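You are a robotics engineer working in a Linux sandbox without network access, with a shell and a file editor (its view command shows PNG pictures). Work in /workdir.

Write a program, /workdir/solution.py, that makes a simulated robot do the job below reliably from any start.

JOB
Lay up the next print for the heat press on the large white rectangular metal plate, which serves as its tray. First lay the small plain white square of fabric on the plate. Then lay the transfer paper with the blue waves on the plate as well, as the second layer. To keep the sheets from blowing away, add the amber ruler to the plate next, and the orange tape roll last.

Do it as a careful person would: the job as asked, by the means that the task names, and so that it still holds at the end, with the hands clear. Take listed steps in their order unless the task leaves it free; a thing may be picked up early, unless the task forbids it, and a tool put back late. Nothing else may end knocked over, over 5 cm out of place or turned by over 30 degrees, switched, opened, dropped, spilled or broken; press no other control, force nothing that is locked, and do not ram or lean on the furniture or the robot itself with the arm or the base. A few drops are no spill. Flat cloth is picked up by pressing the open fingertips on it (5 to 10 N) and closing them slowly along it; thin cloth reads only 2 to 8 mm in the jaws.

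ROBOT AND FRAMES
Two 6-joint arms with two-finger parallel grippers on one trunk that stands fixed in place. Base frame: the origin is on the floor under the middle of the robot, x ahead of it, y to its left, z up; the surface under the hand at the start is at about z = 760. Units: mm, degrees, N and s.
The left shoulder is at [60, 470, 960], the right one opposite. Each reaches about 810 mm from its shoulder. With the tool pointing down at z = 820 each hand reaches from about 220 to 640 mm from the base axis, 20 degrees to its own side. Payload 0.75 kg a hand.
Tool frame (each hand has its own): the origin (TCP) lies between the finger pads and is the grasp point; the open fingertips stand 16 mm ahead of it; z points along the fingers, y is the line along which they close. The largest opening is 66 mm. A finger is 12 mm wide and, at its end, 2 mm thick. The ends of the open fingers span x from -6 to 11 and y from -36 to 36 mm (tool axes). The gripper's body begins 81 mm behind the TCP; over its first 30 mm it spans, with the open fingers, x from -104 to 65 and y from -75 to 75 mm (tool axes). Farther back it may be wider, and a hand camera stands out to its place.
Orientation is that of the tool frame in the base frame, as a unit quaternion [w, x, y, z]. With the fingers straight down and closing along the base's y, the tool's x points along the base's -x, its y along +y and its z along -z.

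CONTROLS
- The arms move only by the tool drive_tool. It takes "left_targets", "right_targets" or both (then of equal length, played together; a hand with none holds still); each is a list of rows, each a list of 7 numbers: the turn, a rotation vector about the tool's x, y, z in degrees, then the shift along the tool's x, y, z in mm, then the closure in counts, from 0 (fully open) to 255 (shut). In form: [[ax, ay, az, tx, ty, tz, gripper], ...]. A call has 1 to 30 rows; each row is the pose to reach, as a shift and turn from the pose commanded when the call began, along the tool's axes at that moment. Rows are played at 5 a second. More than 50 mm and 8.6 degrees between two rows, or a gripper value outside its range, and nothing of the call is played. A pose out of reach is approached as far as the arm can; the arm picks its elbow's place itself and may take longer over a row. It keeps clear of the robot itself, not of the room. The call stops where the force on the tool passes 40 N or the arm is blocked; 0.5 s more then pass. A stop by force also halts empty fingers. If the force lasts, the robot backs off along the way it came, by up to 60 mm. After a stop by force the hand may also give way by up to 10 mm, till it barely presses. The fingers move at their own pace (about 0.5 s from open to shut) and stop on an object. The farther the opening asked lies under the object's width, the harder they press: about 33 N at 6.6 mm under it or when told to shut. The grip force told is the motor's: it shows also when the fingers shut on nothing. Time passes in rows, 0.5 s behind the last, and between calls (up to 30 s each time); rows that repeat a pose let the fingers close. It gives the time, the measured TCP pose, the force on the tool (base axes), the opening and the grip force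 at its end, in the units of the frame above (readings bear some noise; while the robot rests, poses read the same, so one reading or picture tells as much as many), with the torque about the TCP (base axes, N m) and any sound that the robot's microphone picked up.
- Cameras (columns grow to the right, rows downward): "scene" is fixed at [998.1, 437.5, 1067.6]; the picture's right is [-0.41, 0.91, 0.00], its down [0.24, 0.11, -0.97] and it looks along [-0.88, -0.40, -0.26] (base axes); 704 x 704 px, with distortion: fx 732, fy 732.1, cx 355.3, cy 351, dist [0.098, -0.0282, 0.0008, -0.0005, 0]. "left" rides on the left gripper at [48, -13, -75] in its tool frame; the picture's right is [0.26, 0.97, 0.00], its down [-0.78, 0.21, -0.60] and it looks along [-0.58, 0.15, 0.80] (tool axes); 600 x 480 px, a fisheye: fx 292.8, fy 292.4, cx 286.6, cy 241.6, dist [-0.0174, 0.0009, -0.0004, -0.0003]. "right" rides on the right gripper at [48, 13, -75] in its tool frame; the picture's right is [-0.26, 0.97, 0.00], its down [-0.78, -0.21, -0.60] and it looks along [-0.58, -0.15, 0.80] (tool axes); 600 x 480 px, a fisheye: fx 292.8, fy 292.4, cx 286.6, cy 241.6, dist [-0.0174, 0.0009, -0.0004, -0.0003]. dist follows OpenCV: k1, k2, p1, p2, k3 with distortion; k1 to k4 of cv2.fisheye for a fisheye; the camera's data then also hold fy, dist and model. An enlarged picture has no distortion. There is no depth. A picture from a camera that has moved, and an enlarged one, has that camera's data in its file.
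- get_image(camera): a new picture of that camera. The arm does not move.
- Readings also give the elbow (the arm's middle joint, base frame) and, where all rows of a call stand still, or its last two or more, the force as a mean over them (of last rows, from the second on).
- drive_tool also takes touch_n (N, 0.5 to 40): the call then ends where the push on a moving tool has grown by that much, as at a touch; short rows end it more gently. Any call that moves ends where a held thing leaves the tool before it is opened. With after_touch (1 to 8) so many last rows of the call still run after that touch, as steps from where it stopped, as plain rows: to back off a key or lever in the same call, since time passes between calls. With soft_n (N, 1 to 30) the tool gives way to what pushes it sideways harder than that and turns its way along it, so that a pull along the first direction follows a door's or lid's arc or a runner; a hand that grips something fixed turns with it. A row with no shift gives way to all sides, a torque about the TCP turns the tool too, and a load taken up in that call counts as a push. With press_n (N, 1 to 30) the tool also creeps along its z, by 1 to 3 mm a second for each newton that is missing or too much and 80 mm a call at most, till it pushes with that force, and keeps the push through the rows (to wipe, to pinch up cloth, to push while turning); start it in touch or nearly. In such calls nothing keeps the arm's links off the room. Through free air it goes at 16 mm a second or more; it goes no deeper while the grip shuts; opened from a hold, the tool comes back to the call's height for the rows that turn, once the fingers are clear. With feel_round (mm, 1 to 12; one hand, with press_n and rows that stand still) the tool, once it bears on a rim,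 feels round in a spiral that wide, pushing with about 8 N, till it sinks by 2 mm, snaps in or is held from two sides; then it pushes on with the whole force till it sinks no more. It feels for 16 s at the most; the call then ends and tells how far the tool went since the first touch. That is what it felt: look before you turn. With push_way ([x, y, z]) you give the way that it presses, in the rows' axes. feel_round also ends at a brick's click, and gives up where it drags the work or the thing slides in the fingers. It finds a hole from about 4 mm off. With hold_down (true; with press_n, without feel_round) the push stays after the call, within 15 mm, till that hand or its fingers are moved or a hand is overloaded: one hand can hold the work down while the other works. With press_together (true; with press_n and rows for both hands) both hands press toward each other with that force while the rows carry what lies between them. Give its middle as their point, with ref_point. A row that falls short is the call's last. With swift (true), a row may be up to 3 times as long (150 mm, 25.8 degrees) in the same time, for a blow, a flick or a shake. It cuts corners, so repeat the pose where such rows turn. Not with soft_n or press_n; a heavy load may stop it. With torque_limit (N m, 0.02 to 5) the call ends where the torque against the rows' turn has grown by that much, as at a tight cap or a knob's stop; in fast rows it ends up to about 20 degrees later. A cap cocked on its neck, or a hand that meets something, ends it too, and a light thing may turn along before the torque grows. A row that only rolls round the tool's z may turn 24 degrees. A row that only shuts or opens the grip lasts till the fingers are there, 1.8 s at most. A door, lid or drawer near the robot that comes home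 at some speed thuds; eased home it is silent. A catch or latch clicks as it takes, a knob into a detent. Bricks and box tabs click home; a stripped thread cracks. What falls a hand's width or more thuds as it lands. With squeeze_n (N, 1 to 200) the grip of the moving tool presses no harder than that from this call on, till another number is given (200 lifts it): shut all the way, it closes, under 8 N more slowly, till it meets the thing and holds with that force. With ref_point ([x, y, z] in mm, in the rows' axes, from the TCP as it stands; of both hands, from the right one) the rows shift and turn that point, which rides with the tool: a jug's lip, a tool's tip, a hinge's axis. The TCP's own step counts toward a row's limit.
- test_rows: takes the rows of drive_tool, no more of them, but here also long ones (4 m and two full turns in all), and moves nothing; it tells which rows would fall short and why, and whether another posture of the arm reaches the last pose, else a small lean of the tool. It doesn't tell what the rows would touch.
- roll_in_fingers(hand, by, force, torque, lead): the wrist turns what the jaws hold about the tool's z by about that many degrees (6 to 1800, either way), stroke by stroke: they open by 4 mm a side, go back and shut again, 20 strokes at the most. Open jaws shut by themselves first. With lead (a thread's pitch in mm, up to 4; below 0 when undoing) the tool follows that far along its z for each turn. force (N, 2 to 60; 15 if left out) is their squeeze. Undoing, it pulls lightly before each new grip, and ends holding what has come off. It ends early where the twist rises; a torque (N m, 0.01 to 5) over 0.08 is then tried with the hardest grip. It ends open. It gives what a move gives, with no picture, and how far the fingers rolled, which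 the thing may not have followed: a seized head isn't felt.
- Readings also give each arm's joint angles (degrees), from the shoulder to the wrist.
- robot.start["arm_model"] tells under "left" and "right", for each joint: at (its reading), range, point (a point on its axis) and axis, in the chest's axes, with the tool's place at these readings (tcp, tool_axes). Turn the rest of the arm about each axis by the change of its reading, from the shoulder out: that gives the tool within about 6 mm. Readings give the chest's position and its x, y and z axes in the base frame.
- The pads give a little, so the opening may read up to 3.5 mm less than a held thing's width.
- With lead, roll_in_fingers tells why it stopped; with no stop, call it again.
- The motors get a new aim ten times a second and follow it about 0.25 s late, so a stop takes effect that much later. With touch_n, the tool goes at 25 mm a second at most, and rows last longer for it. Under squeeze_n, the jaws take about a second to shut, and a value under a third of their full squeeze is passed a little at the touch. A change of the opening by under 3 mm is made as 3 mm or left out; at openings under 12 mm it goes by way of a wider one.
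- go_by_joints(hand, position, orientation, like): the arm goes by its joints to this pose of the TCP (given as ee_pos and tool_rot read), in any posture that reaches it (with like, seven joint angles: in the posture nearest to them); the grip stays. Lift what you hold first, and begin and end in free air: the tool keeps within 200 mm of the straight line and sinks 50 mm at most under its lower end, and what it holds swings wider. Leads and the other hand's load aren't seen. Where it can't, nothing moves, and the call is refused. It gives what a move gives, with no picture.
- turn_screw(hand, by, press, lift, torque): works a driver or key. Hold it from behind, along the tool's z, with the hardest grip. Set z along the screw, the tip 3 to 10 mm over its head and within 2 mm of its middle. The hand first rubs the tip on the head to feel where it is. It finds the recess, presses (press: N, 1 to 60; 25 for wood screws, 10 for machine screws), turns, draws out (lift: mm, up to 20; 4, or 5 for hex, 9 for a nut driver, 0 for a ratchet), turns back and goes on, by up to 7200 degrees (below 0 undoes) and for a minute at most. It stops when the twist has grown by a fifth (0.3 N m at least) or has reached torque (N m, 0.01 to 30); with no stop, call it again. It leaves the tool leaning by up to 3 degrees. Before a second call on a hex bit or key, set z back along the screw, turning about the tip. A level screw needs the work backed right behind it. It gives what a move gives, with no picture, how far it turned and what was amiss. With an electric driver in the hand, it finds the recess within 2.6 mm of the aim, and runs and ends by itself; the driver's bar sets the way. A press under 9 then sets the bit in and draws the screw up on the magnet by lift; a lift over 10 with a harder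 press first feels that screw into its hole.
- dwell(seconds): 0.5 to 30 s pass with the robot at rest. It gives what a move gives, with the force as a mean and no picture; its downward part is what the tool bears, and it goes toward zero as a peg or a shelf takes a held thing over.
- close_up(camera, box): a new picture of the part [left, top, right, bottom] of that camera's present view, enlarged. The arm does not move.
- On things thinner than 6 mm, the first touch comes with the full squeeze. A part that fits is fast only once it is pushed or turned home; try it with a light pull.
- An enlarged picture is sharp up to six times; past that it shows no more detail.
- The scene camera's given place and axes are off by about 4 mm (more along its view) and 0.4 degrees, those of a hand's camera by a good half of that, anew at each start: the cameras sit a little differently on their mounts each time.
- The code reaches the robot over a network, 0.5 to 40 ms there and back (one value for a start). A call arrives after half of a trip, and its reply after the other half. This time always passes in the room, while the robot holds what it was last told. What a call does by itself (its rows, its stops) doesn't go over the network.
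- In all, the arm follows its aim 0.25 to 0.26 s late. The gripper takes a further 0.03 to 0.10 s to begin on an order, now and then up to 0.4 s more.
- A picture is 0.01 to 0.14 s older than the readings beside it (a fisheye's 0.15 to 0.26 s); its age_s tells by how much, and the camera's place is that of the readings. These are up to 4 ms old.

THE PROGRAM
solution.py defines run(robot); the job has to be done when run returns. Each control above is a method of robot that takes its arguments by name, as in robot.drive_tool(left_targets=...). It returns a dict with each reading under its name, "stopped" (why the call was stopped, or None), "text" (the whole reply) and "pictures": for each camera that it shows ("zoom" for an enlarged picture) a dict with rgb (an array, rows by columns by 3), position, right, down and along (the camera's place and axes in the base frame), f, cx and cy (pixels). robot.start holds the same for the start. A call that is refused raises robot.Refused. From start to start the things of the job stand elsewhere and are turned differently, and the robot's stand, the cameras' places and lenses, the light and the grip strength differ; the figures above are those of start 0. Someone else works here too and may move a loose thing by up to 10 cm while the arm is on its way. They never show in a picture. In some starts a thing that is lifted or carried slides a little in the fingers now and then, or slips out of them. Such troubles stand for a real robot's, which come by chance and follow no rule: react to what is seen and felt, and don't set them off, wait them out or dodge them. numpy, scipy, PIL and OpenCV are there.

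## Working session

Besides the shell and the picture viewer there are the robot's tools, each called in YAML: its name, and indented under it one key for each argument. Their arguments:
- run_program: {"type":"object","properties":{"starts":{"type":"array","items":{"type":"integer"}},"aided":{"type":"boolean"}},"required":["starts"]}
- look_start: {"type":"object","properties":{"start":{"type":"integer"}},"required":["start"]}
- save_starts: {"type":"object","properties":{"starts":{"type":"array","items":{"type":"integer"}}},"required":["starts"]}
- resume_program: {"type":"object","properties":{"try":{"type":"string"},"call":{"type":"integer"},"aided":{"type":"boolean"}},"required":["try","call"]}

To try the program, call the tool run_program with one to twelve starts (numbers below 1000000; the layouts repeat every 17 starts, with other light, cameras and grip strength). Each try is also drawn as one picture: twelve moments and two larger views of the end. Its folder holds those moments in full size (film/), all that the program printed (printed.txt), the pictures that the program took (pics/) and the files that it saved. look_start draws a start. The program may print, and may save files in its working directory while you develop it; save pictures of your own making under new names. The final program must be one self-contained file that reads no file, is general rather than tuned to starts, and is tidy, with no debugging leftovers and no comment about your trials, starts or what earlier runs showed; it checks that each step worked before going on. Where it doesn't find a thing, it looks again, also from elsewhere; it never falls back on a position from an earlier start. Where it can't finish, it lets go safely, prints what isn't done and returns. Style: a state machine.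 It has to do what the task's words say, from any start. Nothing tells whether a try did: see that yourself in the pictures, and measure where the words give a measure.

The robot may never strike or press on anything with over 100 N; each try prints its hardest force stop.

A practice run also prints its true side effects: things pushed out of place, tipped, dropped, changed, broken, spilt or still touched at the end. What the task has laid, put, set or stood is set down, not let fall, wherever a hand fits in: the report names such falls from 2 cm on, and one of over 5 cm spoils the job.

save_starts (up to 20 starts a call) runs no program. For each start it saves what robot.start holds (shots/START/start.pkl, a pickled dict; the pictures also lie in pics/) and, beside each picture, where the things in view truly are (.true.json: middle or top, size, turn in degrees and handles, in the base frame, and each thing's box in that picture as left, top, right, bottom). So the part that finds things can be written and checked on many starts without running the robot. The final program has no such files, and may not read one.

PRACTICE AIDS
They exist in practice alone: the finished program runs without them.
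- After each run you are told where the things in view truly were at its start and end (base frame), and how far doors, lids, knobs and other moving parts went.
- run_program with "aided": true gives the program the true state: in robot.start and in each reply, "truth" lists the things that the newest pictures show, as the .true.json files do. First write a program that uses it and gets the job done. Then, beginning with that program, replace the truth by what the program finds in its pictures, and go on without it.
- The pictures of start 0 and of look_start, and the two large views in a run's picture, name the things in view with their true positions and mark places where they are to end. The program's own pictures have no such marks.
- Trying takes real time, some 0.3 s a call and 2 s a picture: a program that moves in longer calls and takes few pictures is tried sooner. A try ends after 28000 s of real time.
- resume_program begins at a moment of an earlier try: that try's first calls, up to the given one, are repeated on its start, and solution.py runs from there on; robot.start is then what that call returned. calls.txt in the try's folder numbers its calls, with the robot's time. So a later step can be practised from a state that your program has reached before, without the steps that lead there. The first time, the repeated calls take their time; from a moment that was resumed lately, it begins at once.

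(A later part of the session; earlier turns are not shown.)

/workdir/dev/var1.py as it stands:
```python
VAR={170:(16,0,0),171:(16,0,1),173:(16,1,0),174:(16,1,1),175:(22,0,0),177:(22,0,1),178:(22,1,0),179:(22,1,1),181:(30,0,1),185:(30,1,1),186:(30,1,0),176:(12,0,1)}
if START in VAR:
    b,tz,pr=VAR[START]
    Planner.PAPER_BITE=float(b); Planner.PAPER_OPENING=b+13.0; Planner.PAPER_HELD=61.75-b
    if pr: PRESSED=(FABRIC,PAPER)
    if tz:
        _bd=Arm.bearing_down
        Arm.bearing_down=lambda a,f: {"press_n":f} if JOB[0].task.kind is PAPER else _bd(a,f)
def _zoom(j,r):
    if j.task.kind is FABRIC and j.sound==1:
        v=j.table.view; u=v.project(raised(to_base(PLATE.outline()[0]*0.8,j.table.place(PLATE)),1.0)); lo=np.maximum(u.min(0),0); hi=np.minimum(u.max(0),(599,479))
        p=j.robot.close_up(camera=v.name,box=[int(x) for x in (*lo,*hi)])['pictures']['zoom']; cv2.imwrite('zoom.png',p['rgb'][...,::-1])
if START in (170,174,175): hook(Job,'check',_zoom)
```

run_program:
  starts: [170,171,173,174,175,176,177,178,179,181,185,186]
  aided: true

```text
start 170: the program ran to its end; ended at 265 s after 136 calls; force stops 0; side effects: none; picture: runs/017_start170/film.png
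truly, at the start (base frame, mm): blank fabric patch middle [440.0, -140.0, 761.0], its own corners [[397.0, -98.0, 761.0], [403.0, -188.0, 761.0], [483.0, -182.0, 761.0], [477.0, -92.0, 761.0]], 100% lying open; blank photo plate middle [339.0, 118.0, 761.0], turned 104.0 degrees; wave transfer middle [320.0, -140.0, 760.0], its own corners [[275.0, -86.0, 760.0], [266.0, -186.0, 760.0], [365.0, -194.0, 760.0], [374.0, -95.0, 760.0]], 100% lying open; amber ruler middle [454.0, 289.0, 761.0], turned 92.0 degrees; heat tape roll middle [335.0, 309.0, 766.0], turned -4.0 degrees; lint roller middle [523.0, 204.0, 786.0], turned -86.0 degrees; sticky roll middle [526.0, 150.0, 786.0], turned to 0.0 degrees (shut 0.0, open 360.0); flower transfer middle [570.0, 420.0, 760.0], its own corners [[515.0, 464.0, 760.0], [526.0, 365.0, 760.0], [625.0, 375.0, 760.0], [615.0, 475.0, 760.0]], 100% lying open
truly, at the end (base frame, mm): blank fabric patch middle [356.0, 153.0, 762.0], its own corners [[343.0, 211.0, 761.0], [300.0, 133.0, 762.0], [369.0, 95.0, 762.0], [412.0, 173.0, 762.0]], 100% lying open; blank photo plate middle [339.0, 118.0, 761.0], turned 104.0 degrees; wave transfer middle [352.0, 130.0, 764.0], its own corners [[411.0, 170.0, 765.0], [312.0, 188.0, 766.0], [297.0, 90.0, 761.0], [388.0, 73.0, 761.0]], 100% lying open; amber ruler middle [335.0, 145.0, 765.0], turned -166.0 degrees; heat tape roll middle [342.0, 108.0, 773.0], turned -24.0 degrees; flower transfer middle [570.0, 420.0, 760.0], its own corners [[515.0, 464.0, 760.0], [526.0, 365.0, 760.0], [625.0, 375.0, 760.0], [615.0, 475.0, 760.0]], 100% lying open; lint roller middle [523.0, 204.0, 786.0], turned -86.0 degrees; sticky roll middle [526.0, 150.0, 786.0], turned to 0.0 degrees (shut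 0.0, open 360.0)
truly, parts that move: sticky roll turns from 0 (shut) to 360 (open) degrees: 0 at the start, 0 to 0 on the way, 0 at the end
The print is laid up.

start 171: the program ran to its end; ended at 293 s after 160 calls; force stops 0; side effects: none; picture: runs/017_start171/film.png
truly, at the start (base frame, mm): blank fabric patch middle [490.0, -40.0, 761.0], its own corners [[447.0, 2.0, 761.0], [453.0, -88.0, 761.0], [533.0, -82.0, 761.0], [527.0, 8.0, 761.0]], 100% lying open; blank photo plate middle [401.0, 129.0, 761.0], turned 114.0 degrees; wave transfer middle [370.0, -40.0, 760.0], its own corners [[325.0, 14.0, 760.0], [316.0, -85.0, 760.0], [415.0, -94.0, 760.0], [424.0, 5.0, 760.0]], 100% lying open; amber ruler middle [435.0, 509.0, 761.0], turned -166.0 degrees; heat tape roll middle [356.0, 376.0, 766.0], turned -86.0 degrees; lint roller middle [573.0, 322.0, 786.0], turned -86.0 degrees; sticky roll middle [576.0, 268.0, 786.0], turned to 0.0 degrees (shut 0.0, open 360.0); flower transfer middle [620.0, 520.0, 760.0], its own corners [[565.0, 564.0, 760.0], [576.0, 465.0, 760.0], [675.0, 476.0, 760.0], [664.0, 575.0, 760.0]], 100% lying open
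truly, at the end (base frame, mm): blank fabric patch middle [407.0, 121.0, 762.0], its own corners [[351.0, 140.0, 762.0], [395.0, 63.0, 763.0], [464.0, 102.0, 762.0], [419.0, 179.0, 762.0]], 100% lying open; blank photo plate middle [401.0, 129.0, 761.0], turned 114.0 degrees; wave transfer middle [326.0, 41.0, 766.0], its own corners [[361.0, 100.0, 766.0], [265.0, 74.0, 764.0], [294.0, -21.0, 761.0], [388.0, 13.0, 767.0]], 100% lying open; amber ruler middle [407.0, 106.0, 764.0], turned -157.0 degrees; heat tape roll middle [394.0, 141.0, 770.0], turned -125.0 degrees; lint roller middle [573.0, 322.0, 786.0], turned -86.0 degrees; flower transfer middle [620.0, 520.0, 760.0], its own corners [[565.0, 564.0, 760.0], [576.0, 465.0, 760.0], [675.0, 476.0, 760.0], [664.0, 575.0, 760.0]], 100% lying open; sticky roll middle [576.0, 268.0, 786.0], turned to 0.0 degrees (shut 0.0, open 360.0)
truly, parts that move: sticky roll turns from 0 (shut) to 360 (open) degrees: 0 at the start, 0 to 0 on the way, 0 at the end
The print is laid up.

start 173: the program ran to its end; ended at 354 s after 191 calls; force stops 0; side effects: none; picture: runs/017_start173/film.png
truly, at the start (base frame, mm): blank fabric patch middle [490.0, -40.0, 761.0], its own corners [[447.0, 2.0, 761.0], [453.0, -88.0, 761.0], [533.0, -82.0, 761.0], [527.0, 8.0, 761.0]], 100% lying open; blank photo plate middle [346.0, 215.0, 761.0], turned -11.0 degrees; wave transfer middle [370.0, -40.0, 760.0], its own corners [[325.0, 14.0, 760.0], [316.0, -85.0, 760.0], [415.0, -94.0, 760.0], [424.0, 5.0, 760.0]], 100% lying open; amber ruler middle [438.0, 559.0, 761.0], turned -124.0 degrees; heat tape roll middle [332.0, 423.0, 766.0], turned -46.0 degrees; lint roller middle [573.0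, 329.0, 786.0], turned -86.0 degrees; sticky roll middle [576.0, 275.0, 786.0], turned to 0.0 degrees (shut 0.0, open 360.0); flower transfer middle [620.0, 520.0, 760.0], its own corners [[565.0, 564.0, 760.0], [576.0, 465.0, 760.0], [675.0, 476.0, 760.0], [664.0, 575.0, 760.0]], 100% lying open
truly, at the end (base frame, mm): blank fabric patch middle [296.0, 235.0, 762.0], its own corners [[238.0, 250.0, 760.0], [304.0, 230.0, 762.0], [352.0, 213.0, 762.0], [307.0, 290.0, 762.0]], 93% lying open; blank photo plate middle [346.0, 215.0, 761.0], turned -11.0 degrees; wave transfer middle [318.0, 211.0, 766.0], its own corners [[287.0, 155.0, 779.0], [377.0, 176.0, 763.0], [352.0, 273.0, 762.0], [274.0, 230.0, 763.0]], 95% lying open; amber ruler middle [317.0, 223.0, 766.0], turned 77.0 degrees; heat tape roll middle [352.0, 215.0, 771.0], turned -74.0 degrees; lint roller middle [573.0, 329.0, 786.0], turned -86.0 degrees; flower transfer middle [620.0, 520.0, 760.0], its own corners [[565.0, 564.0, 760.0], [576.0, 465.0, 760.0], [675.0, 476.0, 760.0], [664.0, 575.0, 760.0]], 100% lying open; sticky roll middle [576.0, 275.0, 786.0], turned to 0.0 degrees (shut 0.0, open 360.0)
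truly, parts that move: sticky roll turns from 0 (shut) to 360 (open) degrees: 0 at the start, 0 to 0 on the way, 0 at the end
The print is laid up.

start 174: the program ran to its end; ended at 221 s after 123 calls; force stops 0; side effects: none; picture: runs/017_start174/film.png
truly, at the start (base frame, mm): blank fabric patch middle [440.0, -140.0, 761.0], its own corners [[397.0, -98.0, 761.0], [403.0, -188.0, 761.0], [483.0, -182.0, 761.0], [477.0, -92.0, 761.0]], 100% lying open; blank photo plate middle [339.0, 19.0, 761.0], turned 122.0 degrees; wave transfer middle [320.0, -140.0, 760.0], its own corners [[275.0, -86.0, 760.0], [266.0, -185.0, 760.0], [365.0, -194.0, 760.0], [374.0, -95.0, 760.0]], 100% lying open; amber ruler middle [416.0, 234.0, 761.0], turned -151.0 degrees; heat tape roll middle [255.0, 268.0, 766.0], turned 37.0 degrees; lint roller middle [523.0, 106.0, 786.0], turned -86.0 degrees; sticky roll middle [526.0, 52.0, 786.0], turned to 0.0 degrees (shut 0.0, open 360.0); flower transfer middle [570.0, 420.0, 760.0], its own corners [[515.0, 464.0, 760.0], [526.0, 365.0, 760.0], [625.0, 376.0, 760.0], [614.0, 475.0, 760.0]], 100% lying open
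truly, at the end (base frame, mm): blank fabric patch middle [338.0, 50.0, 762.0], its own corners [[280.0, 60.0, 762.0], [335.0, -9.0, 762.0], [398.0, 40.0, 762.0], [342.0, 110.0, 763.0]], 100% lying open; blank photo plate middle [339.0, 19.0, 761.0], turned 122.0 degrees; wave transfer middle [356.0, 29.0, 764.0], its own corners [[407.0, 77.0, 761.0], [307.0, 79.0, 763.0], [309.0, -21.0, 761.0], [398.0, -22.0, 761.0]], 100% lying open; amber ruler middle [321.0, 40.0, 765.0], turned -149.0 degrees; heat tape roll middle [346.0, 7.0, 773.0], turned 6.0 degrees; flower transfer middle [570.0, 420.0, 760.0], its own corners [[515.0, 464.0, 760.0], [526.0, 365.0, 760.0], [625.0, 376.0, 760.0], [614.0, 475.0, 760.0]], 100% lying open
truly, parts that move: sticky roll turns from 0 (shut) to 360 (open) degrees: 0 at the start, 0 to 0 on the way, 0 at the end
The print is laid up.

start 175: the program ran to its end; ended at 226 s after 118 calls; force stops 0; side effects: none; picture: runs/017_start175/film.png
truly, at the start (base frame, mm): blank fabric patch middle [490.0, -40.0, 761.0], its own corners [[447.0, 2.0, 761.0], [453.0, -88.0, 761.0], [533.0, -82.0, 761.0], [527.0, 8.0, 761.0]], 100% lying open; blank photo plate middle [389.0, 114.0, 761.0], turned 83.0 degrees; wave transfer middle [370.0, -40.0, 760.0], its own corners [[325.0, 14.0, 760.0], [316.0, -85.0, 760.0], [415.0, -94.0, 760.0], [424.0, 5.0, 760.0]], 100% lying open; amber ruler middle [440.0, 492.0, 761.0], turned -42.0 degrees; heat tape roll middle [395.0, 283.0, 766.0], turned -12.0 degrees; lint roller middle [573.0, 247.0, 786.0], turned -86.0 degrees; sticky roll middle [576.0, 193.0, 786.0], turned to 0.0 degrees (shut 0.0, open 360.0); flower transfer middle [620.0, 520.0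, 760.0], its own corners [[565.0, 564.0, 760.0], [576.0, 465.0, 760.0], [675.0, 476.0, 760.0], [664.0, 575.0, 760.0]], 100% lying open
truly, at the end (base frame, mm): blank fabric patch middle [394.0, 143.0, 762.0], its own corners [[357.0, 96.0, 762.0], [445.0, 112.0, 762.0], [432.0, 190.0, 761.0], [343.0, 175.0, 762.0]], 100% lying open; blank photo plate middle [389.0, 114.0, 761.0], turned 83.0 degrees; wave transfer middle [409.0, 139.0, 766.0], its own corners [[354.0, 177.0, 773.0], [370.0, 81.0, 761.0], [468.0, 100.0, 763.0], [442.0, 193.0, 787.0]], 100% lying open; amber ruler middle [388.0, 92.0, 764.0], turned -5.0 degrees; heat tape roll middle [389.0, 128.0, 772.0], turned -24.0 degrees; flower transfer middle [620.0, 520.0, 760.0], its own corners [[565.0, 564.0, 760.0], [576.0, 465.0, 760.0], [675.0, 476.0, 760.0], [664.0, 575.0, 760.0]], 100% lying open; lint roller middle [573.0, 247.0, 786.0], turned -86.0 degrees; sticky roll middle [576.0, 193.0, 786.0], turned to 0.0 degrees (shut 0.0, open 360.0)
truly, parts that move: sticky roll turns from 0 (shut) to 360 (open) degrees: 0 at the start, 0 to 0 on the way, 0 at the end
The print is laid up.

start 176: the program ran to its end; ended at 403 s after 217 calls; force stops 0; side effects: none; picture: runs/017_start176/film.png
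truly, at the start (base frame, mm): blank fabric patch middle [490.0, -40.0, 761.0], its own corners [[447.0, 2.0, 761.0], [453.0, -88.0, 761.0], [533.0, -82.0, 761.0], [527.0, 8.0, 761.0]], 100% lying open; blank photo plate middle [367.0, 104.0, 761.0], turned 72.0 degrees; wave transfer middle [370.0, -40.0, 760.0], its own corners [[325.0, 14.0, 760.0], [316.0, -85.0, 760.0], [415.0, -94.0, 760.0], [424.0, 5.0, 760.0]], 100% lying open; amber ruler middle [498.0, 255.0, 761.0], turned -80.0 degrees; heat tape roll middle [351.0, 292.0, 766.0], turned 173.0 degrees; lint roller middle [616.0, 160.0, 786.0], turned -86.0 degrees; flower transfer middle [620.0, 520.0, 760.0], its own corners [[565.0, 564.0, 760.0], [576.0, 465.0, 760.0], [675.0, 476.0, 760.0], [664.0, 575.0, 760.0]], 100% lying open; sticky roll middle [619.0, 106.0, 786.0], turned to 0.0 degrees (shut 0.0, open 360.0)
truly, at the end (base frame, mm): blank fabric patch middle [369.0, 108.0, 762.0], its own corners [[327.0, 65.0, 762.0], [417.0, 72.0, 762.0], [411.0, 151.0, 764.0], [322.0, 145.0, 762.0]], 100% lying open; blank photo plate middle [367.0, 104.0, 761.0], turned 72.0 degrees; wave transfer middle [342.0, 104.0, 766.0], its own corners [[355.0, 152.0, 768.0], [274.0, 99.0, 776.0], [349.0, 35.0, 761.0], [408.0, 116.0, 763.0]], 95% lying open; amber ruler middle [354.0, 75.0, 769.0], turned -11.0 degrees; heat tape roll middle [373.0, 117.0, 775.0], turned 148.0 degrees; flower transfer middle [620.0, 520.0, 760.0], its own corners [[565.0, 564.0, 760.0], [576.0, 465.0, 760.0], [675.0, 476.0, 760.0], [664.0, 575.0, 760.0]], 100% lying open
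truly, parts that move: sticky roll turns from 0 (shut) to 360 (open) degrees: 0 at the start, 0 to 0 on the way, 0 at the end
The print is laid up.

start 177: the program ran to its end; ended at 190 s after 109 calls; force stops 0; side effects: none; picture: runs/017_start177/film.png
truly, at the start (base frame, mm): blank fabric patch middle [440.0, -40.0, 761.0], its own corners [[397.0, 2.0, 761.0], [403.0, -88.0, 761.0], [483.0, -82.0, 761.0], [477.0, 8.0, 761.0]], 100% lying open; blank photo plate middle [385.0, 150.0, 761.0], turned 74.0 degrees; wave transfer middle [320.0, -40.0, 760.0], its own corners [[275.0, 14.0, 760.0], [266.0, -86.0, 760.0], [365.0, -94.0, 760.0], [374.0, 5.0, 760.0]], 100% lying open; amber ruler middle [437.0, 456.0, 761.0], turned -33.0 degrees; heat tape roll middle [254.0, 387.0, 766.0], turned -177.0 degrees; lint roller middle [523.0, 225.0, 786.0], turned -86.0 degrees; sticky roll middle [526.0, 171.0, 786.0], turned to 0.0 degrees (shut 0.0, open 360.0); flower transfer middle [570.0, 520.0, 760.0], its own corners [[515.0, 564.0, 760.0], [526.0, 465.0, 760.0], [625.0, 475.0, 760.0], [615.0, 575.0, 760.0]], 100% lying open
truly, at the end (base frame, mm): blank fabric patch middle [398.0, 166.0, 762.0], its own corners [[346.0, 138.0, 762.0], [432.0, 117.0, 763.0], [451.0, 195.0, 762.0], [364.0, 215.0, 762.0]], 100% lying open; blank photo plate middle [385.0, 150.0, 761.0], turned 74.0 degrees; wave transfer middle [387.0, 152.0, 763.0], its own corners [[327.0, 117.0, 761.0], [421.0, 90.0, 761.0], [449.0, 186.0, 763.0], [352.0, 213.0, 763.0]], 100% lying open; amber ruler middle [388.0, 175.0, 764.0], turned -16.0 degrees; heat tape roll middle [381.0, 137.0, 772.0], turned 147.0 degrees; flower transfer middle [570.0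, 520.0, 760.0], its own corners [[515.0, 564.0, 760.0], [526.0, 465.0, 760.0], [625.0, 475.0, 760.0], [615.0, 575.0, 760.0]], 100% lying open; lint roller middle [523.0, 225.0, 786.0], turned -86.0 degrees; sticky roll middle [526.0, 171.0, 786.0], turned to 0.0 degrees (shut 0.0, open 360.0)
truly, parts that move: sticky roll turns from 0 (shut) to 360 (open) degrees: 0 at the start, 0 to 0 on the way, 0 at the end
The print is laid up.

start 178: the program ran to its end; ended at 278 s after 139 calls; force stops 0; side effects: none; picture: runs/017_start178/film.png
truly, at the start (base frame, mm): blank fabric patch middle [440.0, -90.0, 761.0], its own corners [[397.0, -48.0, 761.0], [403.0, -138.0, 761.0], [483.0, -132.0, 761.0], [477.0, -42.0, 761.0]], 100% lying open; blank photo plate middle [431.0, 50.0, 761.0], turned -90.0 degrees; wave transfer middle [320.0, -90.0, 760.0], its own corners [[275.0, -36.0, 760.0], [266.0, -136.0, 760.0], [365.0, -144.0, 760.0], [374.0, -45.0, 760.0]], 100% lying open; amber ruler middle [501.0, 220.0, 761.0], turned -90.0 degrees; heat tape roll middle [362.0, 201.0, 766.0], turned 175.0 degrees; lint roller middle [604.0, 110.0, 786.0], turned -86.0 degrees; sticky roll middle [607.0, 56.0, 786.0], turned to 0.0 degrees (shut 0.0, open 360.0); flower transfer middle [570.0, 470.0, 760.0], its own corners [[515.0, 514.0, 760.0], [526.0, 415.0, 760.0], [625.0, 425.0, 760.0], [615.0, 525.0, 760.0]], 100% lying open
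truly, at the end (base frame, mm): blank fabric patch middle [434.0, 63.0, 762.0], its own corners [[406.0, 116.0, 762.0], [385.0, 29.0, 763.0], [462.0, 10.0, 762.0], [483.0, 96.0, 762.0]], 100% lying open; blank photo plate middle [431.0, 50.0, 761.0], turned -90.0 degrees; wave transfer middle [426.0, 45.0, 764.0], its own corners [[387.0, -5.0, 774.0], [477.0, -2.0, 761.0], [473.0, 98.0, 763.0], [373.0, 91.0, 762.0]], 100% lying open; amber ruler middle [429.0, 75.0, 764.0], turned 0.0 degrees; heat tape roll middle [431.0, 37.0, 772.0], turned 135.0 degrees; flower transfer middle [570.0, 470.0, 760.0], its own corners [[515.0, 514.0, 760.0], [526.0, 415.0, 760.0], [625.0, 425.0, 760.0], [615.0, 525.0, 760.0]], 100% lying open
truly, parts that move: sticky roll turns from 0 (shut) to 360 (open) degrees: 0 at the start, 0 to 0 on the way, 0 at the end
The print is laid up.

start 179: the program ran to its end; ended at 307 s after 156 calls; force stops 0; side effects: none; picture: runs/017_start179/film.png
truly, at the start (base frame, mm): blank fabric patch middle [440.0, -90.0, 761.0], its own corners [[397.0, -48.0, 761.0], [403.0, -138.0, 761.0], [483.0, -132.0, 761.0], [477.0, -42.0, 761.0]], 100% lying open; blank photo plate middle [439.0, 51.0, 761.0], turned 81.0 degrees; wave transfer middle [320.0, -90.0, 760.0], its own corners [[275.0, -36.0, 760.0], [266.0, -136.0, 760.0], [365.0, -144.0, 760.0], [374.0, -45.0, 760.0]], 100% lying open; amber ruler middle [425.0, 323.0, 761.0], turned 21.0 degrees; heat tape roll middle [249.0, 213.0, 766.0], turned 136.0 degrees; lint roller middle [586.0, 110.0, 786.0], turned -86.0 degrees; sticky roll middle [589.0, 56.0, 786.0], turned to 0.0 degrees (shut 0.0, open 360.0); flower transfer middle [570.0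, 470.0, 760.0], its own corners [[515.0, 514.0, 760.0], [526.0, 415.0, 760.0], [625.0, 425.0, 760.0], [615.0, 525.0, 760.0]], 100% lying open
truly, at the end (base frame, mm): blank fabric patch middle [450.0, 82.0, 762.0], its own corners [[427.0, 137.0, 761.0], [397.0, 53.0, 762.0], [472.0, 27.0, 762.0], [502.0, 111.0, 762.0]], 100% lying open; blank photo plate middle [439.0, 51.0, 761.0], turned 81.0 degrees; wave transfer middle [466.0, 45.0, 763.0], its own corners [[400.0, 42.0, 766.0], [465.0, -23.0, 761.0], [536.0, 47.0, 764.0], [463.0, 115.0, 762.0]], 100% lying open; amber ruler middle [441.0, 66.0, 765.0], turned -9.0 degrees; heat tape roll middle [437.0, 33.0, 774.0], turned 57.0 degrees; flower transfer middle [570.0, 470.0, 760.0], its own corners [[515.0, 514.0, 760.0], [526.0, 415.0, 760.0], [625.0, 425.0, 760.0], [615.0, 525.0, 760.0]], 100% lying open
truly, parts that move: sticky roll turns from 0 (shut) to 360 (open) degrees: 0 at the start, 0 to 0 on the way, 0 at the end
The print is laid up.

start 181: the program ran to its end; ended at 231 s after 123 calls; force stops 0; side effects: none; picture: runs/017_start181/film.png
truly, at the start (base frame, mm): blank fabric patch middle [440.0, -140.0, 761.0], its own corners [[397.0, -98.0, 761.0], [403.0, -188.0, 761.0], [483.0, -182.0, 761.0], [477.0, -92.0, 761.0]], 100% lying open; blank photo plate middle [426.0, 43.0, 761.0], turned 89.0 degrees; wave transfer middle [320.0, -140.0, 760.0], its own corners [[275.0, -86.0, 760.0], [266.0, -186.0, 760.0], [365.0, -194.0, 760.0], [374.0, -95.0, 760.0]], 100% lying open; amber ruler middle [442.0, 324.0, 761.0], turned -143.0 degrees; heat tape roll middle [287.0, 267.0, 766.0], turned -113.0 degrees; lint roller middle [523.0, 153.0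, 786.0], turned -86.0 degrees; sticky roll middle [526.0, 99.0, 786.0], turned to 0.0 degrees (shut 0.0, open 360.0); flower transfer middle [570.0, 420.0, 760.0], its own corners [[515.0, 464.0, 760.0], [526.0, 365.0, 760.0], [625.0, 375.0, 760.0], [615.0, 475.0, 760.0]], 100% lying open
truly, at the end (base frame, mm): blank fabric patch middle [433.0, 58.0, 762.0], its own corners [[411.0, 114.0, 762.0], [380.0, 30.0, 762.0], [455.0, 2.0, 762.0], [486.0, 86.0, 762.0]], 100% lying open; blank photo plate middle [426.0, 43.0, 761.0], turned 89.0 degrees; wave transfer middle [425.0, 21.0, 765.0], its own corners [[475.0, 63.0, 764.0], [387.0, 76.0, 773.0], [371.0, -22.0, 766.0], [470.0, -31.0, 762.0]], 97% lying open; amber ruler middle [425.0, 16.0, 767.0], turned 180.0 degrees; heat tape roll middle [426.0, 53.0, 780.0], turned -116.0 degrees; flower transfer middle [570.0, 420.0, 760.0], its own corners [[515.0, 464.0, 760.0], [526.0, 365.0, 760.0], [625.0, 375.0, 760.0], [615.0, 475.0, 760.0]], 100% lying open; lint roller middle [523.0, 153.0, 786.0], turned -86.0 degrees
truly, parts that move: sticky roll turns from 0 (shut) to 360 (open) degrees: 0 at the start, 0 to 0 on the way, 0 at the end
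The print is laid up.

start 185: the program ran to its end; ended at 236 s after 120 calls; force stops 0; side effects: lint roller was pushed out of place; picture: runs/017_start185/film.png
truly, at the start (base frame, mm): blank fabric patch middle [440.0, -140.0, 761.0], its own corners [[397.0, -98.0, 761.0], [403.0, -188.0, 761.0], [483.0, -182.0, 761.0], [477.0, -92.0, 761.0]], 100% lying open; blank photo plate middle [320.0, 19.0, 761.0], turned 163.0 degrees; wave transfer middle [320.0, -140.0, 760.0], its own corners [[275.0, -86.0, 760.0], [266.0, -185.0, 760.0], [365.0, -194.0, 760.0], [374.0, -95.0, 760.0]], 100% lying open; amber ruler middle [447.0, 232.0, 761.0], turned -178.0 degrees; heat tape roll middle [250.0, 270.0, 766.0], turned -6.0 degrees; sticky roll middle [526.0, 58.0, 786.0], turned to 0.0 degrees (shut 0.0, open 360.0); lint roller middle [523.0, 112.0, 786.0], turned -86.0 degrees
truly, at the end (base frame, mm): blank fabric patch middle [347.0, -5.0, 762.0], its own corners [[316.0, -56.0, 762.0], [401.0, -29.0, 765.0], [379.0, 45.0, 762.0], [292.0, 21.0, 762.0]], 100% lying open; blank photo plate middle [320.0, 19.0, 761.0], turned 163.0 degrees; wave transfer middle [338.0, 16.0, 764.0], its own corners [[305.0, 78.0, 761.0], [276.0, -13.0, 761.0], [369.0, -47.0, 765.0], [400.0, 48.0, 765.0]], 100% lying open; amber ruler middle [344.0, 13.0, 765.0], turned 73.0 degrees; heat tape roll middle [302.0, 22.0, 771.0], turned -47.0 degrees; flower transfer middle [570.0, 420.0, 760.0], its own corners [[515.0, 464.0, 760.0], [526.0, 365.0, 760.0], [625.0, 376.0, 760.0], [614.0, 475.0, 760.0]], 100% lying open; lint roller middle [452.0, -51.0, 786.0], turned -21.0 degrees; sticky roll middle [502.0, -70.0, 786.0], turned to -25.6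 degrees (shut 0.0, open 360.0)
truly, parts that move: sticky roll turns from 0 (shut) to 360 (open) degrees: 0 at the start, -120.8 to 21.5 on the way, -25.6 at the end
The print is laid up.

start 186: the program ran to its end; ended at 221 s after 122 calls; force stops 0; side effects: none; picture: runs/017_start186/film.png
truly, at the start (base frame, mm): blank fabric patch middle [490.0, -140.0, 761.0], its own corners [[447.0, -98.0, 761.0], [453.0, -188.0, 761.0], [533.0, -182.0, 761.0], [527.0, -92.0, 761.0]], 100% lying open; blank photo plate middle [297.0, 29.0, 761.0], turned 179.0 degrees; wave transfer middle [370.0, -140.0, 760.0], its own corners [[325.0, -86.0, 760.0], [316.0, -186.0, 760.0], [415.0, -194.0, 760.0], [424.0, -95.0, 760.0]], 100% lying open; amber ruler middle [497.0, 295.0, 761.0], turned -94.0 degrees; heat tape roll middle [371.0, 252.0, 766.0], turned -114.0 degrees; lint roller middle [573.0, 116.0, 786.0], turned -86.0 degrees; sticky roll middle [576.0, 62.0, 786.0], turned to 0.0 degrees (shut 0.0, open 360.0); flower transfer middle [620.0, 420.0, 760.0], its own corners [[565.0, 464.0, 760.0], [576.0, 365.0, 760.0], [675.0, 375.0, 760.0], [665.0, 475.0, 760.0]], 100% lying open
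truly, at the end (base frame, mm): blank fabric patch middle [308.0, 34.0, 762.0], its own corners [[265.0, -7.0, 762.0], [354.0, -4.0, 762.0], [351.0, 75.0, 762.0], [261.0, 72.0, 762.0]], 100% lying open; blank photo plate middle [297.0, 29.0, 761.0], turned 179.0 degrees; wave transfer middle [303.0, 32.0, 763.0], its own corners [[257.0, 85.0, 761.0], [248.0, -12.0, 761.0], [347.0, -23.0, 763.0], [357.0, 77.0, 763.0]], 100% lying open; amber ruler middle [320.0, 31.0, 764.0], turned -94.0 degrees; heat tape roll middle [279.0, 29.0, 772.0], turned -108.0 degrees; flower transfer middle [620.0, 420.0, 760.0], its own corners [[565.0, 464.0, 760.0], [576.0, 365.0, 760.0], [675.0, 375.0, 760.0], [665.0, 475.0, 760.0]], 100% lying open
truly, parts that move: sticky roll turns from 0 (shut) to 360 (open) degrees: 0 at the start, 0 to 0 on the way, 0 at the end
The print is laid up.
```

```bash
cd /workdir && for s in 176 170 171 173 174 175 177 178 179 181 185 186; do echo "== $s $(python -c "
exec(open('dev/var1.py').readline()); print(VAR[$s])")"; grep -E "STOP|RECOVER ->|  T |Error|  L |DRAG|ASIDE" runs/017_start$s/out.txt | sed -e 's/, /,/g' -e 's/stopped in //' -e 's/; the commanded.*//' -e 's/  */ /g'| cut -c1-200; done
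```

```text
== 176 (12, 0, 1)
 39 T fab -4 -15 y8 open 1.00 top 5 cz [2,2,4,2] => sound 1 
 57 RECOVER -> CHECK 
 60 T fab -4 -15 y8 open 1.00 top 5 cz [2,2,4,2] | wav -64 149 y22 open 1.00 top 9 cz [9,1,0,0] => sound 1 known True [66.0,-149.0,21.0] 99x99
 69 STOP row 7 (left hand): the held thing left the tool
 73 RECOVER -> CHECK 
 76 T fab -4 -15 y8 open 1.00 top 5 cz [2,2,4,2] | wav -69 152 y13 open 1.00 top 14 cz [14,3,0,0] => sound 1 known True [70.0,-151.0,13.0] 99x99
 80 L wav at 386 -62 y-95 onplate -69 152 y13 open 1.00 top 14 cz [14,3,0,0]
 82 L wav at 386 -62 y-95 onplate -69 152 y13 open 1.00 top 14 cz [14,3,0,0]
 91 RECOVER -> CHECK 
 94 T fab -4 -15 y8 open 1.00 top 5 cz [2,2,4,2] | wav -72 160 y3 open 1.00 top 19 cz [19,5,0,0] => sound 1 known True [73.0,-161.0,3.0] 99x99
 98 L wav at 386 -70 y-105 onplate -72 160 y3 open 1.00 top 19 cz [19,5,0,0]
100 L wav at 386 -70 y-105 onplate -72 160 y3 open 1.00 top 19 cz [19,5,0,0]
108 RECOVER -> CHECK 
112 T fab -4 -15 y8 open 1.00 top 5 cz [2,2,4,2] | wav -82 171 y6 open 1.00 top 20 cz [20,4,0,0] => sound 1 known True [84.0,-171.0,7.0] 99x99
115 L wav at 392 -84 y-102 onplate -82 171 y6 open 1.00 top 20 cz [20,4,0,0]
117 L wav at 392 -84 y-102 onplate -82 171 y6 open 1.00 top 20 cz [20,4,0,0]
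122 L wav at 400 -90 y-107 onplate -91 174 y1 open 1.00 top 19 cz [19,5,0,0]
131 RECOVER -> CHECK 
135 T fab -4 -15 y8 open 1.00 top 5 cz [2,2,4,2] | wav -107 177 y14 open 1.00 top 21 cz [21,5,0,0] => sound 1 known True [107.0,-179.0,17.0] 99x99
140 L wav at 414 -98 y-94 onplate -107 177 y14 open 1.00 top 21 cz [21,5,0,0]
144 L wav at 406 -104 y-117 onplate -102 186 y-9 open 1.00 top 19 cz [19,7,1,0]
166 T fab -11 -1 y11 open 1.00 top 5 cz [2,3,4,2] | wav 14 10 y-38 open 0.98 top 30 cz [30,13,0,3] => sound 2 
189 T fab -8 -8 y14 open 1.00 top 5 cz [2,3,4,2] | wav 16 5 y-36 open 0.97 top 35 cz [35,10,1,3] | rul 3 26 y1 z [1,12] tilt 10 => sound 3 
216 T wav 18 10 y-28 open 0.95 top 16 cz [8,16,1,3] | rul 3 32 y7 z [1,16] tilt 4 | tap -2 -14 y-14 z [2,28] tilt 7 => sound 4 
== 170 (16, 0, 0)
 33 T fab -6 -9 y-22 open 1.00 top 7 cz [2,3,2,2] => sound 1 
 48 RECOVER -> CHECK 
 51 T fab -6 -9 y-22 open 1.00 top 7 cz [2,3,2,2] | wav 84 243 y-14 open 1.00 top 14 cz [1,6,6,14] => sound 1 known True [-85.0,-242.0,-14.0] 99x99
 53 L wav at 316 -138 y-90 onplate 84 243 y-14 open 1.00 top 14 cz [1,6,6,14]
 55 L wav at 316 -138 y-90 onplate 84 243 y-14 open 1.00 top 14 cz [1,6,6,14]
 57 L wav at 316 -138 y-90 onplate 84 243 y-14 open 1.00 top 14 cz [1,6,6,14]
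 79 T fab -20 -26 y-43 open 1.00 top 6 cz [1,6,3,2] | wav -11 -6 y-24 open 1.00 top 21 cz [5,6,13,21] => sound 2 
108 T fab -20 -26 y-43 open 1.00 top 4 cz [1,2,3,2] | wav -10 -8 y-22 open 0.99 top 37 cz [3,3,10,37] | rul 1 -25 y0 z [3,7] tilt 2 => sound 3 
135 T wav -16 -9 y-24 open 1.00 top 9 cz [5,6,1,1] | rul -3 -27 y0 z [2,8] tilt 2 | tap -0 10 y-38 z [5,20] tilt 1 => sound 4 
== 171 (16, 0, 1)
 32 T fab 1 -2 y3 open 1.00 top 5 cz [2,3,2,2] => sound 1 
 46 STOP row 3 (left hand): the held thing left the tool
 48 RECOVER -> CHECK 
 51 T fab 1 -2 y3 open 1.00 top 5 cz [2,3,2,2] | wav 94 135 y-38 open 1.00 top 10 cz [1,0,6,8] => sound 1 known True [-94.0,-137.0,-39.0] 99x99
 64 RECOVER -> CHECK 
 67 T fab 1 -2 y3 open 1.00 top 5 cz [2,3,2,2] | wav 87 139 y-30 open 1.00 top 11 cz [0,0,2,8] => sound 1 known True [-87.0,-140.0,-32.0] 99x99
 71 L wav at 378 -33 y-96 onplate 87 139 y-30 open 1.00 top 11 cz [0,0,2,8]
 74 L wav at 378 -33 y-96 onplate 87 139 y-30 open 1.00 top 11 cz [0,0,2,8]
 96 T fab -4 17 y6 open 1.00 top 4 cz [2,3,2,2] | wav -2 9 y2 open 1.00 top 13 cz [1,3,5,10] => sound 2 
109 STOP row 21 (left hand): the held thing left the tool
111 RECOVER -> CHECK 
114 T fab -4 17 y6 open 1.00 top 4 cz [2,3,2,2] | wav -2 9 y2 open 1.00 top 13 cz [1,3,5,10] | rul -44 -59 y-6 z [1,4] tilt 0 => sound 2 known True [44.0,59.0,-6.0] 150x28
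131 STOP row 6 (left hand): the held thing left the tool
133 RECOVER -> CHECK 
136 T fab -2 10 y6 open 1.00 top 4 cz [2,2,2,2] | wav 103 50 y-7 open 1.00 top 13 cz [6,4,1,7] | rul 4 23 y-1 z [3,6] tilt 0 => sound 3 
159 T wav 103 50 y-6 open 1.00 top 13 cz [6,4,1,7] | rul 4 23 y-1 z [2,6] tilt 0 | tap 2 -14 y31 z [0,20] tilt 4 => sound 4 
== 173 (16, 1, 0)
 33 T fab 9 15 y28 open 0.89 top 11 cz [2,2,3,2] => sound 1 
 50 RECOVER -> CHECK 
 53 T fab 9 15 y28 open 0.89 top 11 cz [2,2,3,2] | wav -235 -67 y-10 open 1.00 top 17 cz [17,4,0,0] => sound 1 known True [-234.0,-69.0,-99.0] 99x99
 59 L wav at 367 -29 y-111 onplate -235 -67 y-10 open 1.00 top 17 cz [17,4,0,0]
 66 STOP row 6 (left hand): the held thing left the tool
 70 RECOVER -> CHECK 
 73 T fab 9 15 y28 open 0.89 top 11 cz [2,2,3,2] | wav -255 -69 y-27 open 1.00 top 24 cz [24,5,2,0] => sound 1 known True [-254.0,-70.0,-114.0] 99x99
 77 L wav at 365 -48 y-128 onplate -255 -69 y-27 open 1.00 top 24 cz [24,5,2,0]
 79 L wav at 365 -48 y-128 onplate -255 -69 y-27 open 1.00 top 24 cz [24,5,2,0]
 88 RECOVER -> CHECK 
 91 T fab 9 15 y28 open 0.89 top 11 cz [2,2,3,2] | wav -245 -88 y-25 open 1.00 top 25 cz [25,9,3,0] => sound 1 known True [-245.0,-91.0,-114.0] 99x99
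 93 L wav at 386 -42 y-126 onplate -245 -88 y-25 open 1.00 top 25 cz [25,9,3,0]
 95 L wav at 386 -42 y-126 onplate -245 -88 y-25 open 1.00 top 25 cz [25,9,3,0]
 97 L wav at 386 -42 y-126 onplate -245 -88 y-25 open 1.00 top 25 cz [25,9,3,0]
107 RECOVER -> CHECK 
110 T fab 9 15 y28 open 0.89 top 11 cz [2,2,3,2] | wav -259 -96 y-22 open 1.00 top 24 cz [24,6,5,0] => sound 1 known True [-259.0,-99.0,-109.0] 99x99
112 L wav at 391 -57 y-123 onplate -259 -96 y-22 open 1.00 top 24 cz [24,6,5,0]
114 L wav at 391 -57 y-123 onplate -259 -96 y-22 open 1.00 top 24 cz [24,6,5,0]
116 L wav at 391 -57 y-123 onplate -259 -96 y-22 open 1.00 top 24 cz [24,6,5,0]
139 T fab 11 29 y24 open 0.91 top 9 cz [2,2,4,2] | wav 13 6 y-5 open 0.92 top 31 cz [31,8,20,8] => sound 2 
164 T fab 22 51 y-31 open 0.93 top 6 cz [0,2,5,2] | wav -10 24 y31 open 0.98 top 23 cz [23,20,5,1] | rul 2 31 y-3 z [3,17] tilt 9 => sound 3 
190 T wav -11 22 y32 open 0.95 top 19 cz [19,3,2,3] | rul 2 30 y-2 z [2,11] tilt 5 | tap 1 -6 y27 z [1,21] tilt 5 => sound 4 
== 174 (16, 1, 1)
 35 T fab -13 -12 y9 open 1.00 top 5 cz [2,2,2,3] => sound 1 
 64 T fab -17 -25 y5 open 1.00 top 5 cz [2,2,2,3] | wav -21 3 y-35 open 1.00 top 22 cz [5,8,19,19] => sound 2 
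 96 T fab -17 -24 y6 open 1.00 top 4 cz [2,2,2,3] | wav -20 1 y-32 open 0.98 top 38 cz [6,3,13,37] | rul 3 -24 y-2 z [2,8] tilt 4 => sound 3 
122 T wav -19 1 y-33 open 1.00 top 10 cz [1,3,1,1] | rul 4 -27 y-1 z [1,8] tilt 2 | tap 0 14 y-26 z [5,20] tilt 1 => sound 4 
== 175 (22, 0, 0)
 13 L fab at 502 -38 y-87 onplate -131 137 y10 open 1.00 top 1 cz [1,1,1,1]
 37 T fab 3 -13 y6 open 1.00 top 5 cz [2,2,2,2] => sound 1 
 66 T fab -2 -25 y16 open 1.00 top 4 cz [2,2,1,2] | wav -18 -21 y16 open 1.00 top 26 cz [26,10,12,24] => sound 2 
 93 T fab -2 -25 y16 open 1.00 top 4 cz [2,2,1,2] | wav -18 -19 y18 open 1.00 top 31 cz [28,1,3,31] | rul -1 25 y0 z [1,7] tilt 4 => sound 3 
117 T wav -16 -26 y20 open 1.00 top 27 cz [13,1,3,27] | rul -2 22 y2 z [1,6] tilt 2 | tap 2 -14 y-17 z [5,18] tilt 1 => sound 4 
== 177 (22, 0, 1)
 30 T fab -4 -2 y2 open 1.00 top 5 cz [2,3,2,2] => sound 1 
 59 T fab -8 -19 y2 open 1.00 top 4 cz [2,3,2,2] | wav -1 -3 y-2 open 0.98 top 14 cz [1,5,3,3] => sound 2 
 83 T fab -8 -18 y2 open 1.00 top 4 cz [2,3,2,2] | wav -1 -3 y-2 open 0.98 top 14 cz [1,6,3,3] | rul 4 -25 y0 z [3,6] tilt 0 => sound 3 
108 T wav -2 -2 y0 open 1.00 top 8 cz [1,1,3,3] | rul 4 -25 y0 z [3,6] tilt 0 | tap 0 14 y-17 z [6,18] tilt 0 => sound 4 
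== 178 (22, 1, 0)
 36 T fab 8 11 y-9 open 1.00 top 7 cz [2,7,2,6] => sound 1 
 51 STOP row 5 (left hand): the held thing left the tool
 54 RECOVER -> CHECK 
 58 T fab 8 11 y-9 open 1.00 top 7 cz [2,7,2,6] | wav -134 -162 y13 open 1.00 top 21 cz [21,8,3,4] => sound 1 known True [-135.0,-162.0,-344.0] 99x99
 61 L wav at 297 -112 y-77 onplate -134 -162 y13 open 1.00 top 21 cz [21,8,3,4]
 63 L wav at 297 -112 y-77 onplate -134 -162 y13 open 1.00 top 21 cz [21,8,3,4]
 65 L wav at 297 -112 y-77 onplate -134 -162 y13 open 1.00 top 21 cz [21,8,3,4]
 85 T fab 5 12 y-14 open 1.00 top 6 cz [2,5,2,6] | wav -2 -4 y1 open 0.98 top 26 cz [26,3,4,4] => sound 2 
114 T fab 5 12 y-14 open 1.00 top 5 cz [2,5,2,3] | wav -2 -3 y0 open 0.98 top 29 cz [29,5,3,2] | rul 0 24 y0 z [3,6] tilt 0 => sound 3 
138 T wav -4 -4 y3 open 1.00 top 14 cz [14,1,3,2] | rul -2 25 y0 z [3,6] tilt 0 | tap 0 -13 y-45 z [6,18] tilt 0 => sound 4 
== 179 (22, 1, 1)
 13 L fab at 442 -88 y-82 onplate -25 137 y17 open 1.00 top 1 cz [1,1,1,1]
 34 T fab -3 -12 y-8 open 1.00 top 4 cz [2,2,2,2] => sound 1 
 49 STOP row 3 (left hand): the held thing left the tool
 51 RECOVER -> CHECK 
 55 T fab -3 -12 y-8 open 1.00 top 4 cz [2,2,2,2] | wav 108 190 y7 open 1.00 top 9 cz [6,0,7,4] => sound 1 known True [-108.0,-190.0,-352.0] 99x99
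 58 L wav at 302 -119 y-92 onplate 108 190 y7 open 1.00 top 9 cz [6,0,7,4]
 60 L wav at 302 -119 y-92 onplate 108 190 y7 open 1.00 top 9 cz [6,0,7,4]
 64 L wav at 304 -126 y-90 onplate 106 195 y9 open 1.00 top 13 cz [13,0,6,5]
 87 T fab -6 -32 y-10 open 1.00 top 4 cz [1,2,2,2] | wav -28 2 y-34 open 0.99 top 15 cz [12,2,6,13] => sound 2 
111 T fab -6 -32 y-10 open 1.00 top 3 cz [1,2,2,2] | wav -28 1 y-33 open 0.99 top 23 cz [12,17,5,3] | rul 1 -25 y0 z [2,6] tilt 1 => sound 3 
123 STOP row 5 (left hand): the held thing left the tool
125 RECOVER -> CHECK 
128 T wav -28 1 y-33 open 0.99 top 23 cz [12,17,5,3] | rul 1 -25 y0 z [2,6] tilt 1 | tap 216 -131 y-33 z [0,12] tilt 0 => sound 3 known True [-217.0,131.0,-351.0] 92x92
155 T wav -28 1 y-35 open 1.00 top 10 cz [6,1,4,2] | rul 0 -15 y0 z [1,9] tilt 2 | tap -1 18 y-24 z [6,21] tilt 2 => sound 4 
== 181 (30, 0, 1)
 35 T fab -6 -8 y-16 open 1.00 top 5 cz [2,2,2,2] => sound 1 
 69 T fab -5 -16 y-20 open 1.00 top 4 cz [2,2,2,2] | wav 1 22 y-7 open 0.96 top 24 cz [18,17,8,4] => sound 2 
 96 T fab -6 -17 y-20 open 1.00 top 5 cz [2,2,2,2] | wav 1 22 y-6 open 0.93 top 27 cz [19,27,1,2] | rul 2 26 y1 z [2,8] tilt 5 => sound 3 
122 T wav -0 22 y-6 open 0.97 top 16 cz [4,13,6,2] | rul 1 27 y1 z [3,11] tilt 6 | tap 0 -10 y-25 z [6,34] tilt 8 => sound 4 
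== 185 (30, 1, 1)
 36 T fab 17 9 y34 open 1.00 top 7 cz [2,7,2,2] => sound 1 
 64 T fab 15 33 y35 open 1.00 top 5 cz [2,4,2,2] | wav -4 18 y-2 open 1.00 top 18 cz [12,3,9,3] => sound 2 
 91 T fab 15 33 y35 open 1.00 top 5 cz [2,4,2,2] | wav -3 19 y1 open 0.98 top 20 cz [5,18,4,4] | rul -0 24 y2 z [3,6] tilt 0 => sound 3 
119 T wav -3 17 y-1 open 1.00 top 10 cz [1,1,5,5] | rul -1 25 y0 z [3,7] tilt 2 | tap 2 -18 y-30 z [0,23] tilt 5 => sound 4 
== 186 (30, 1, 0)
 37 T fab -3 5 y5 open 1.00 top 5 cz [2,4,3,2] => sound 1 
 67 T fab -1 8 y6 open 1.00 top 3 cz [2,3,2,2] | wav -1 -0 y-1 open 0.98 top 15 cz [6,5,3,3] => sound 2 
 72 L rul at 475 213 y-94 onplate -187 175 y-3 z [0,3] tilt 0
 98 T fab -1 8 y6 open 1.00 top 3 cz [2,2,2,2] | wav -1 -0 y-1 open 0.98 top 15 cz [6,5,3,3] | rul 1 25 y0 z [3,6] tilt 0 => sound 3 
121 T wav -3 5 y-5 open 1.00 top 9 cz [1,1,3,3] | rul -2 23 y-3 z [3,6] tilt 0 | tap 0 -18 y-17 z [5,19] tilt 1 => sound 4 
```

```bash
cd /workdir && cat > dev/roll.py <<'E'
import sys,pickle,numpy as np
st,rec=pickle.load(open(f'runs/{sys.argv[1]}/log.pkl','rb')); last=None
for r in rec:
    for t in r[4]:
        if t['name']==sys.argv[2]:
            c=np.round(t['centre']).tolist()
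            if c!=last: print(r[0],r[1],c,t.get('yaw'),t.get('size')); last=c
E
python dev/roll.py 017_start185 "lint roller"; sed -n 1,34p runs/017_start185/out.txt | cut -c1-170 | sed 's/  */ /g'
```

```text
c0 right [523.0, 112.0, 786.0] -86.0 [216.0, 29.0, 29.0]
c83 left [445.0, -46.0, 786.0] -29.0 [216.0, 29.0, 29.0]
c86 left [452.0, -51.0, 786.0] -21.0 [216.0, 29.0, 29.0]
 0 look r pla[-4, 6] fab[3, 11] wav[3, 6] rul[-11, 13] | unk ['oth', 'tap'] (337.8 -83.2 h198.9 y-1.0 l-2.6 r2.64)
 0 look l pla[-6, 3] fab[2, 10] wav[2, 4] rul[-17, 11] tap[-21, 1] | unk ['oth'] (308.8 161.2 h264.5 y0.6 l-3.5 r2.28)
 0 look s pla[-8, 3] fab[-4, 4] wav[-4, 3] rul[-10, 6] tap[-12, 3] | unk ['oth'] 
 1 move r (330.0 -400.0 h220.0 y15.0 l5.0 r0.00) err -0.4 1.5 h-0.9 y0.1 r0.95 w65.9
 2 move l (344.7 28.4 h210.0 y-39.8 l4.0 r0.00) err -0.5 -0.3 h-5.1 y-0.1 r0.43 w65.9
 3 look l pla[-7, 2] fab[-5, 4] wav[-5, 2] rul[-10, 5] | unk ['oth'] (345.7 27.2 h204.0 y-40.1 l3.6 r0.20)
 3 SURVEY -> PLAN 
 3 PLAN -> APPROACH LAY fabric square right grip [23.0, 0.0] y90 o28 lean 0/5 berth [0.0, 0.0, 270.0] tw -34/13 st 489/539 cost 0.3
 4 move l (330.0 480.0 h220.0 y-15.0 l5.0 r0.00) err -1.9 -3.3 h-6.4 y0.1 r-1.53 w65.9
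 5 move r (437.0 -158.9 h95.0 y4.8 l0.0 r0.00) err -0.3 -3.3 h-6.1 y-0.0 r-0.49 w28.1
 6 look r fab[-4, 5] wav[-4, 3] | unk ['oth'] (437.3 -162.2 h87.3 y4.9 l-0.4 r-0.51)
 7 move r (437.8 -158.0 h40.0 y4.9 l0.0 r0.00) err -0.3 0.2 h-4.3 y-0.2 r-0.54 w28.1
 8 look r fab[-4, 5] wav[-4, 3] | unk ['oth'] (437.8 -157.3 h36.1 y4.6 l-0.4 r-0.58)
 11 move r (437.7 -158.1 h10.3 y4.8 l0.0 r0.00) err -0.6 -0.7 h-3.0 y0.0 r-0.22 w28.1
 12 look r fab[-4, 5] | unk ['oth'] (437.1 -158.8 h7.2 y4.9 l-0.4 r-0.22)
 12 APPROACH -> GRASP 
 13 move r (437.9 -158.0 h4.0 y4.9 l0.0 r0.00) err 0.5 -0.5 h1.9 y0.1 r0.10 w28.1
 14 press [8.0] {} (440.8 -157.0 h-1.8 y4.8 l0.9 r0.49) w 28.1 ff 0.5 F [4.0, 4.8, 13.3]
 15 press [8.0] {'rows': 2, 'roll': -0.49} (440.7 -157.2 h-1.7 y4.8 l1.0 r0.37) w 28.1 ff 0.0 F [4.3, 3.5, 12.9]
 16 press [8.0] {'rows': 2, 'roll': -0.37} (440.7 -157.2 h-1.8 y4.9 l0.9 r-0.18) w 28.1 ff 0.1 F [-13.2, -8.9, 13.1]
 17 press [8.0] {'rows': 2, 'roll': 0.18} (440.9 -157.1 h-1.9 y4.7 l1.0 r-0.18) w 28.1 ff 0.1 F [6.7, 5.9, 13.9]
 18 press [8.0] {'rows': 2, 'roll': 0.18} (440.8 -157.2 h-1.8 y4.7 l1.0 r-0.19) w 28.1 ff 0.1 F [6.0, 6.6, 12.6]
 19 press [8.0, 0.0] {} (442.2 -157.7 h-1.6 y4.6 l1.0 r0.04) w 4.0 ff 4.6 F [-2.5, -1.7, 12.5]
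 20 touch [0.0] {} (442.8 -157.3 h-0.1 y4.7 l1.1 r0.03) w 1.8 ff 33.3 F [-4.4, -3.6, -2.4]
 21 move r (442.8 -157.3 h82.0 y4.7 l1.1 r0.03) err 0.1 1.3 h1.5 y0.4 r0.47 w1.8
 22 look r wav[-3, 3] | unk ['oth'] (442.8 -156.2 h83.6 y5.1 l1.5 r0.49)
 22 H fab at 438 -157 y-70 onplate 134 164 y37 open 0.51 top 94 cz [42, 78, 92, 24] | held err [9, 21] y-15 grip [23.0, 0.0] 90
 22 GRASP -> CARRY 
 23 move r (406.3 -22.9 h82.8 y39.8 l3.3 r0.25) err 2.1 -0.1 h3.2 y0.0 r-0.37 w1.8
 24 move r (273.4 33.6 h82.0 y433.5 l5.0 r0.00) err 1.5 0.9 h1.9 y-0.1 r-0.48 w1.8
 25 look r pla[-6, 4] wav[-4, 5] | unk ['oth'] (274.3 33.7 h84.3 y73.1 l5.2 r-0.56)
 25 H fab at 270 24 y13 onplate 9 -50 y30 open 0.53 top 100 cz [38, 72, 100, 30] | held err [-11, 12] y-30 grip [23.0, 0.0] 90
 25 CARRY -> LAY 
 26 move r (273.6 35.0 h60.0 y433.3 l5.0 r0.00) err -0.6 0.4 h2.0 y0.1 r-0.33 w1.8
```

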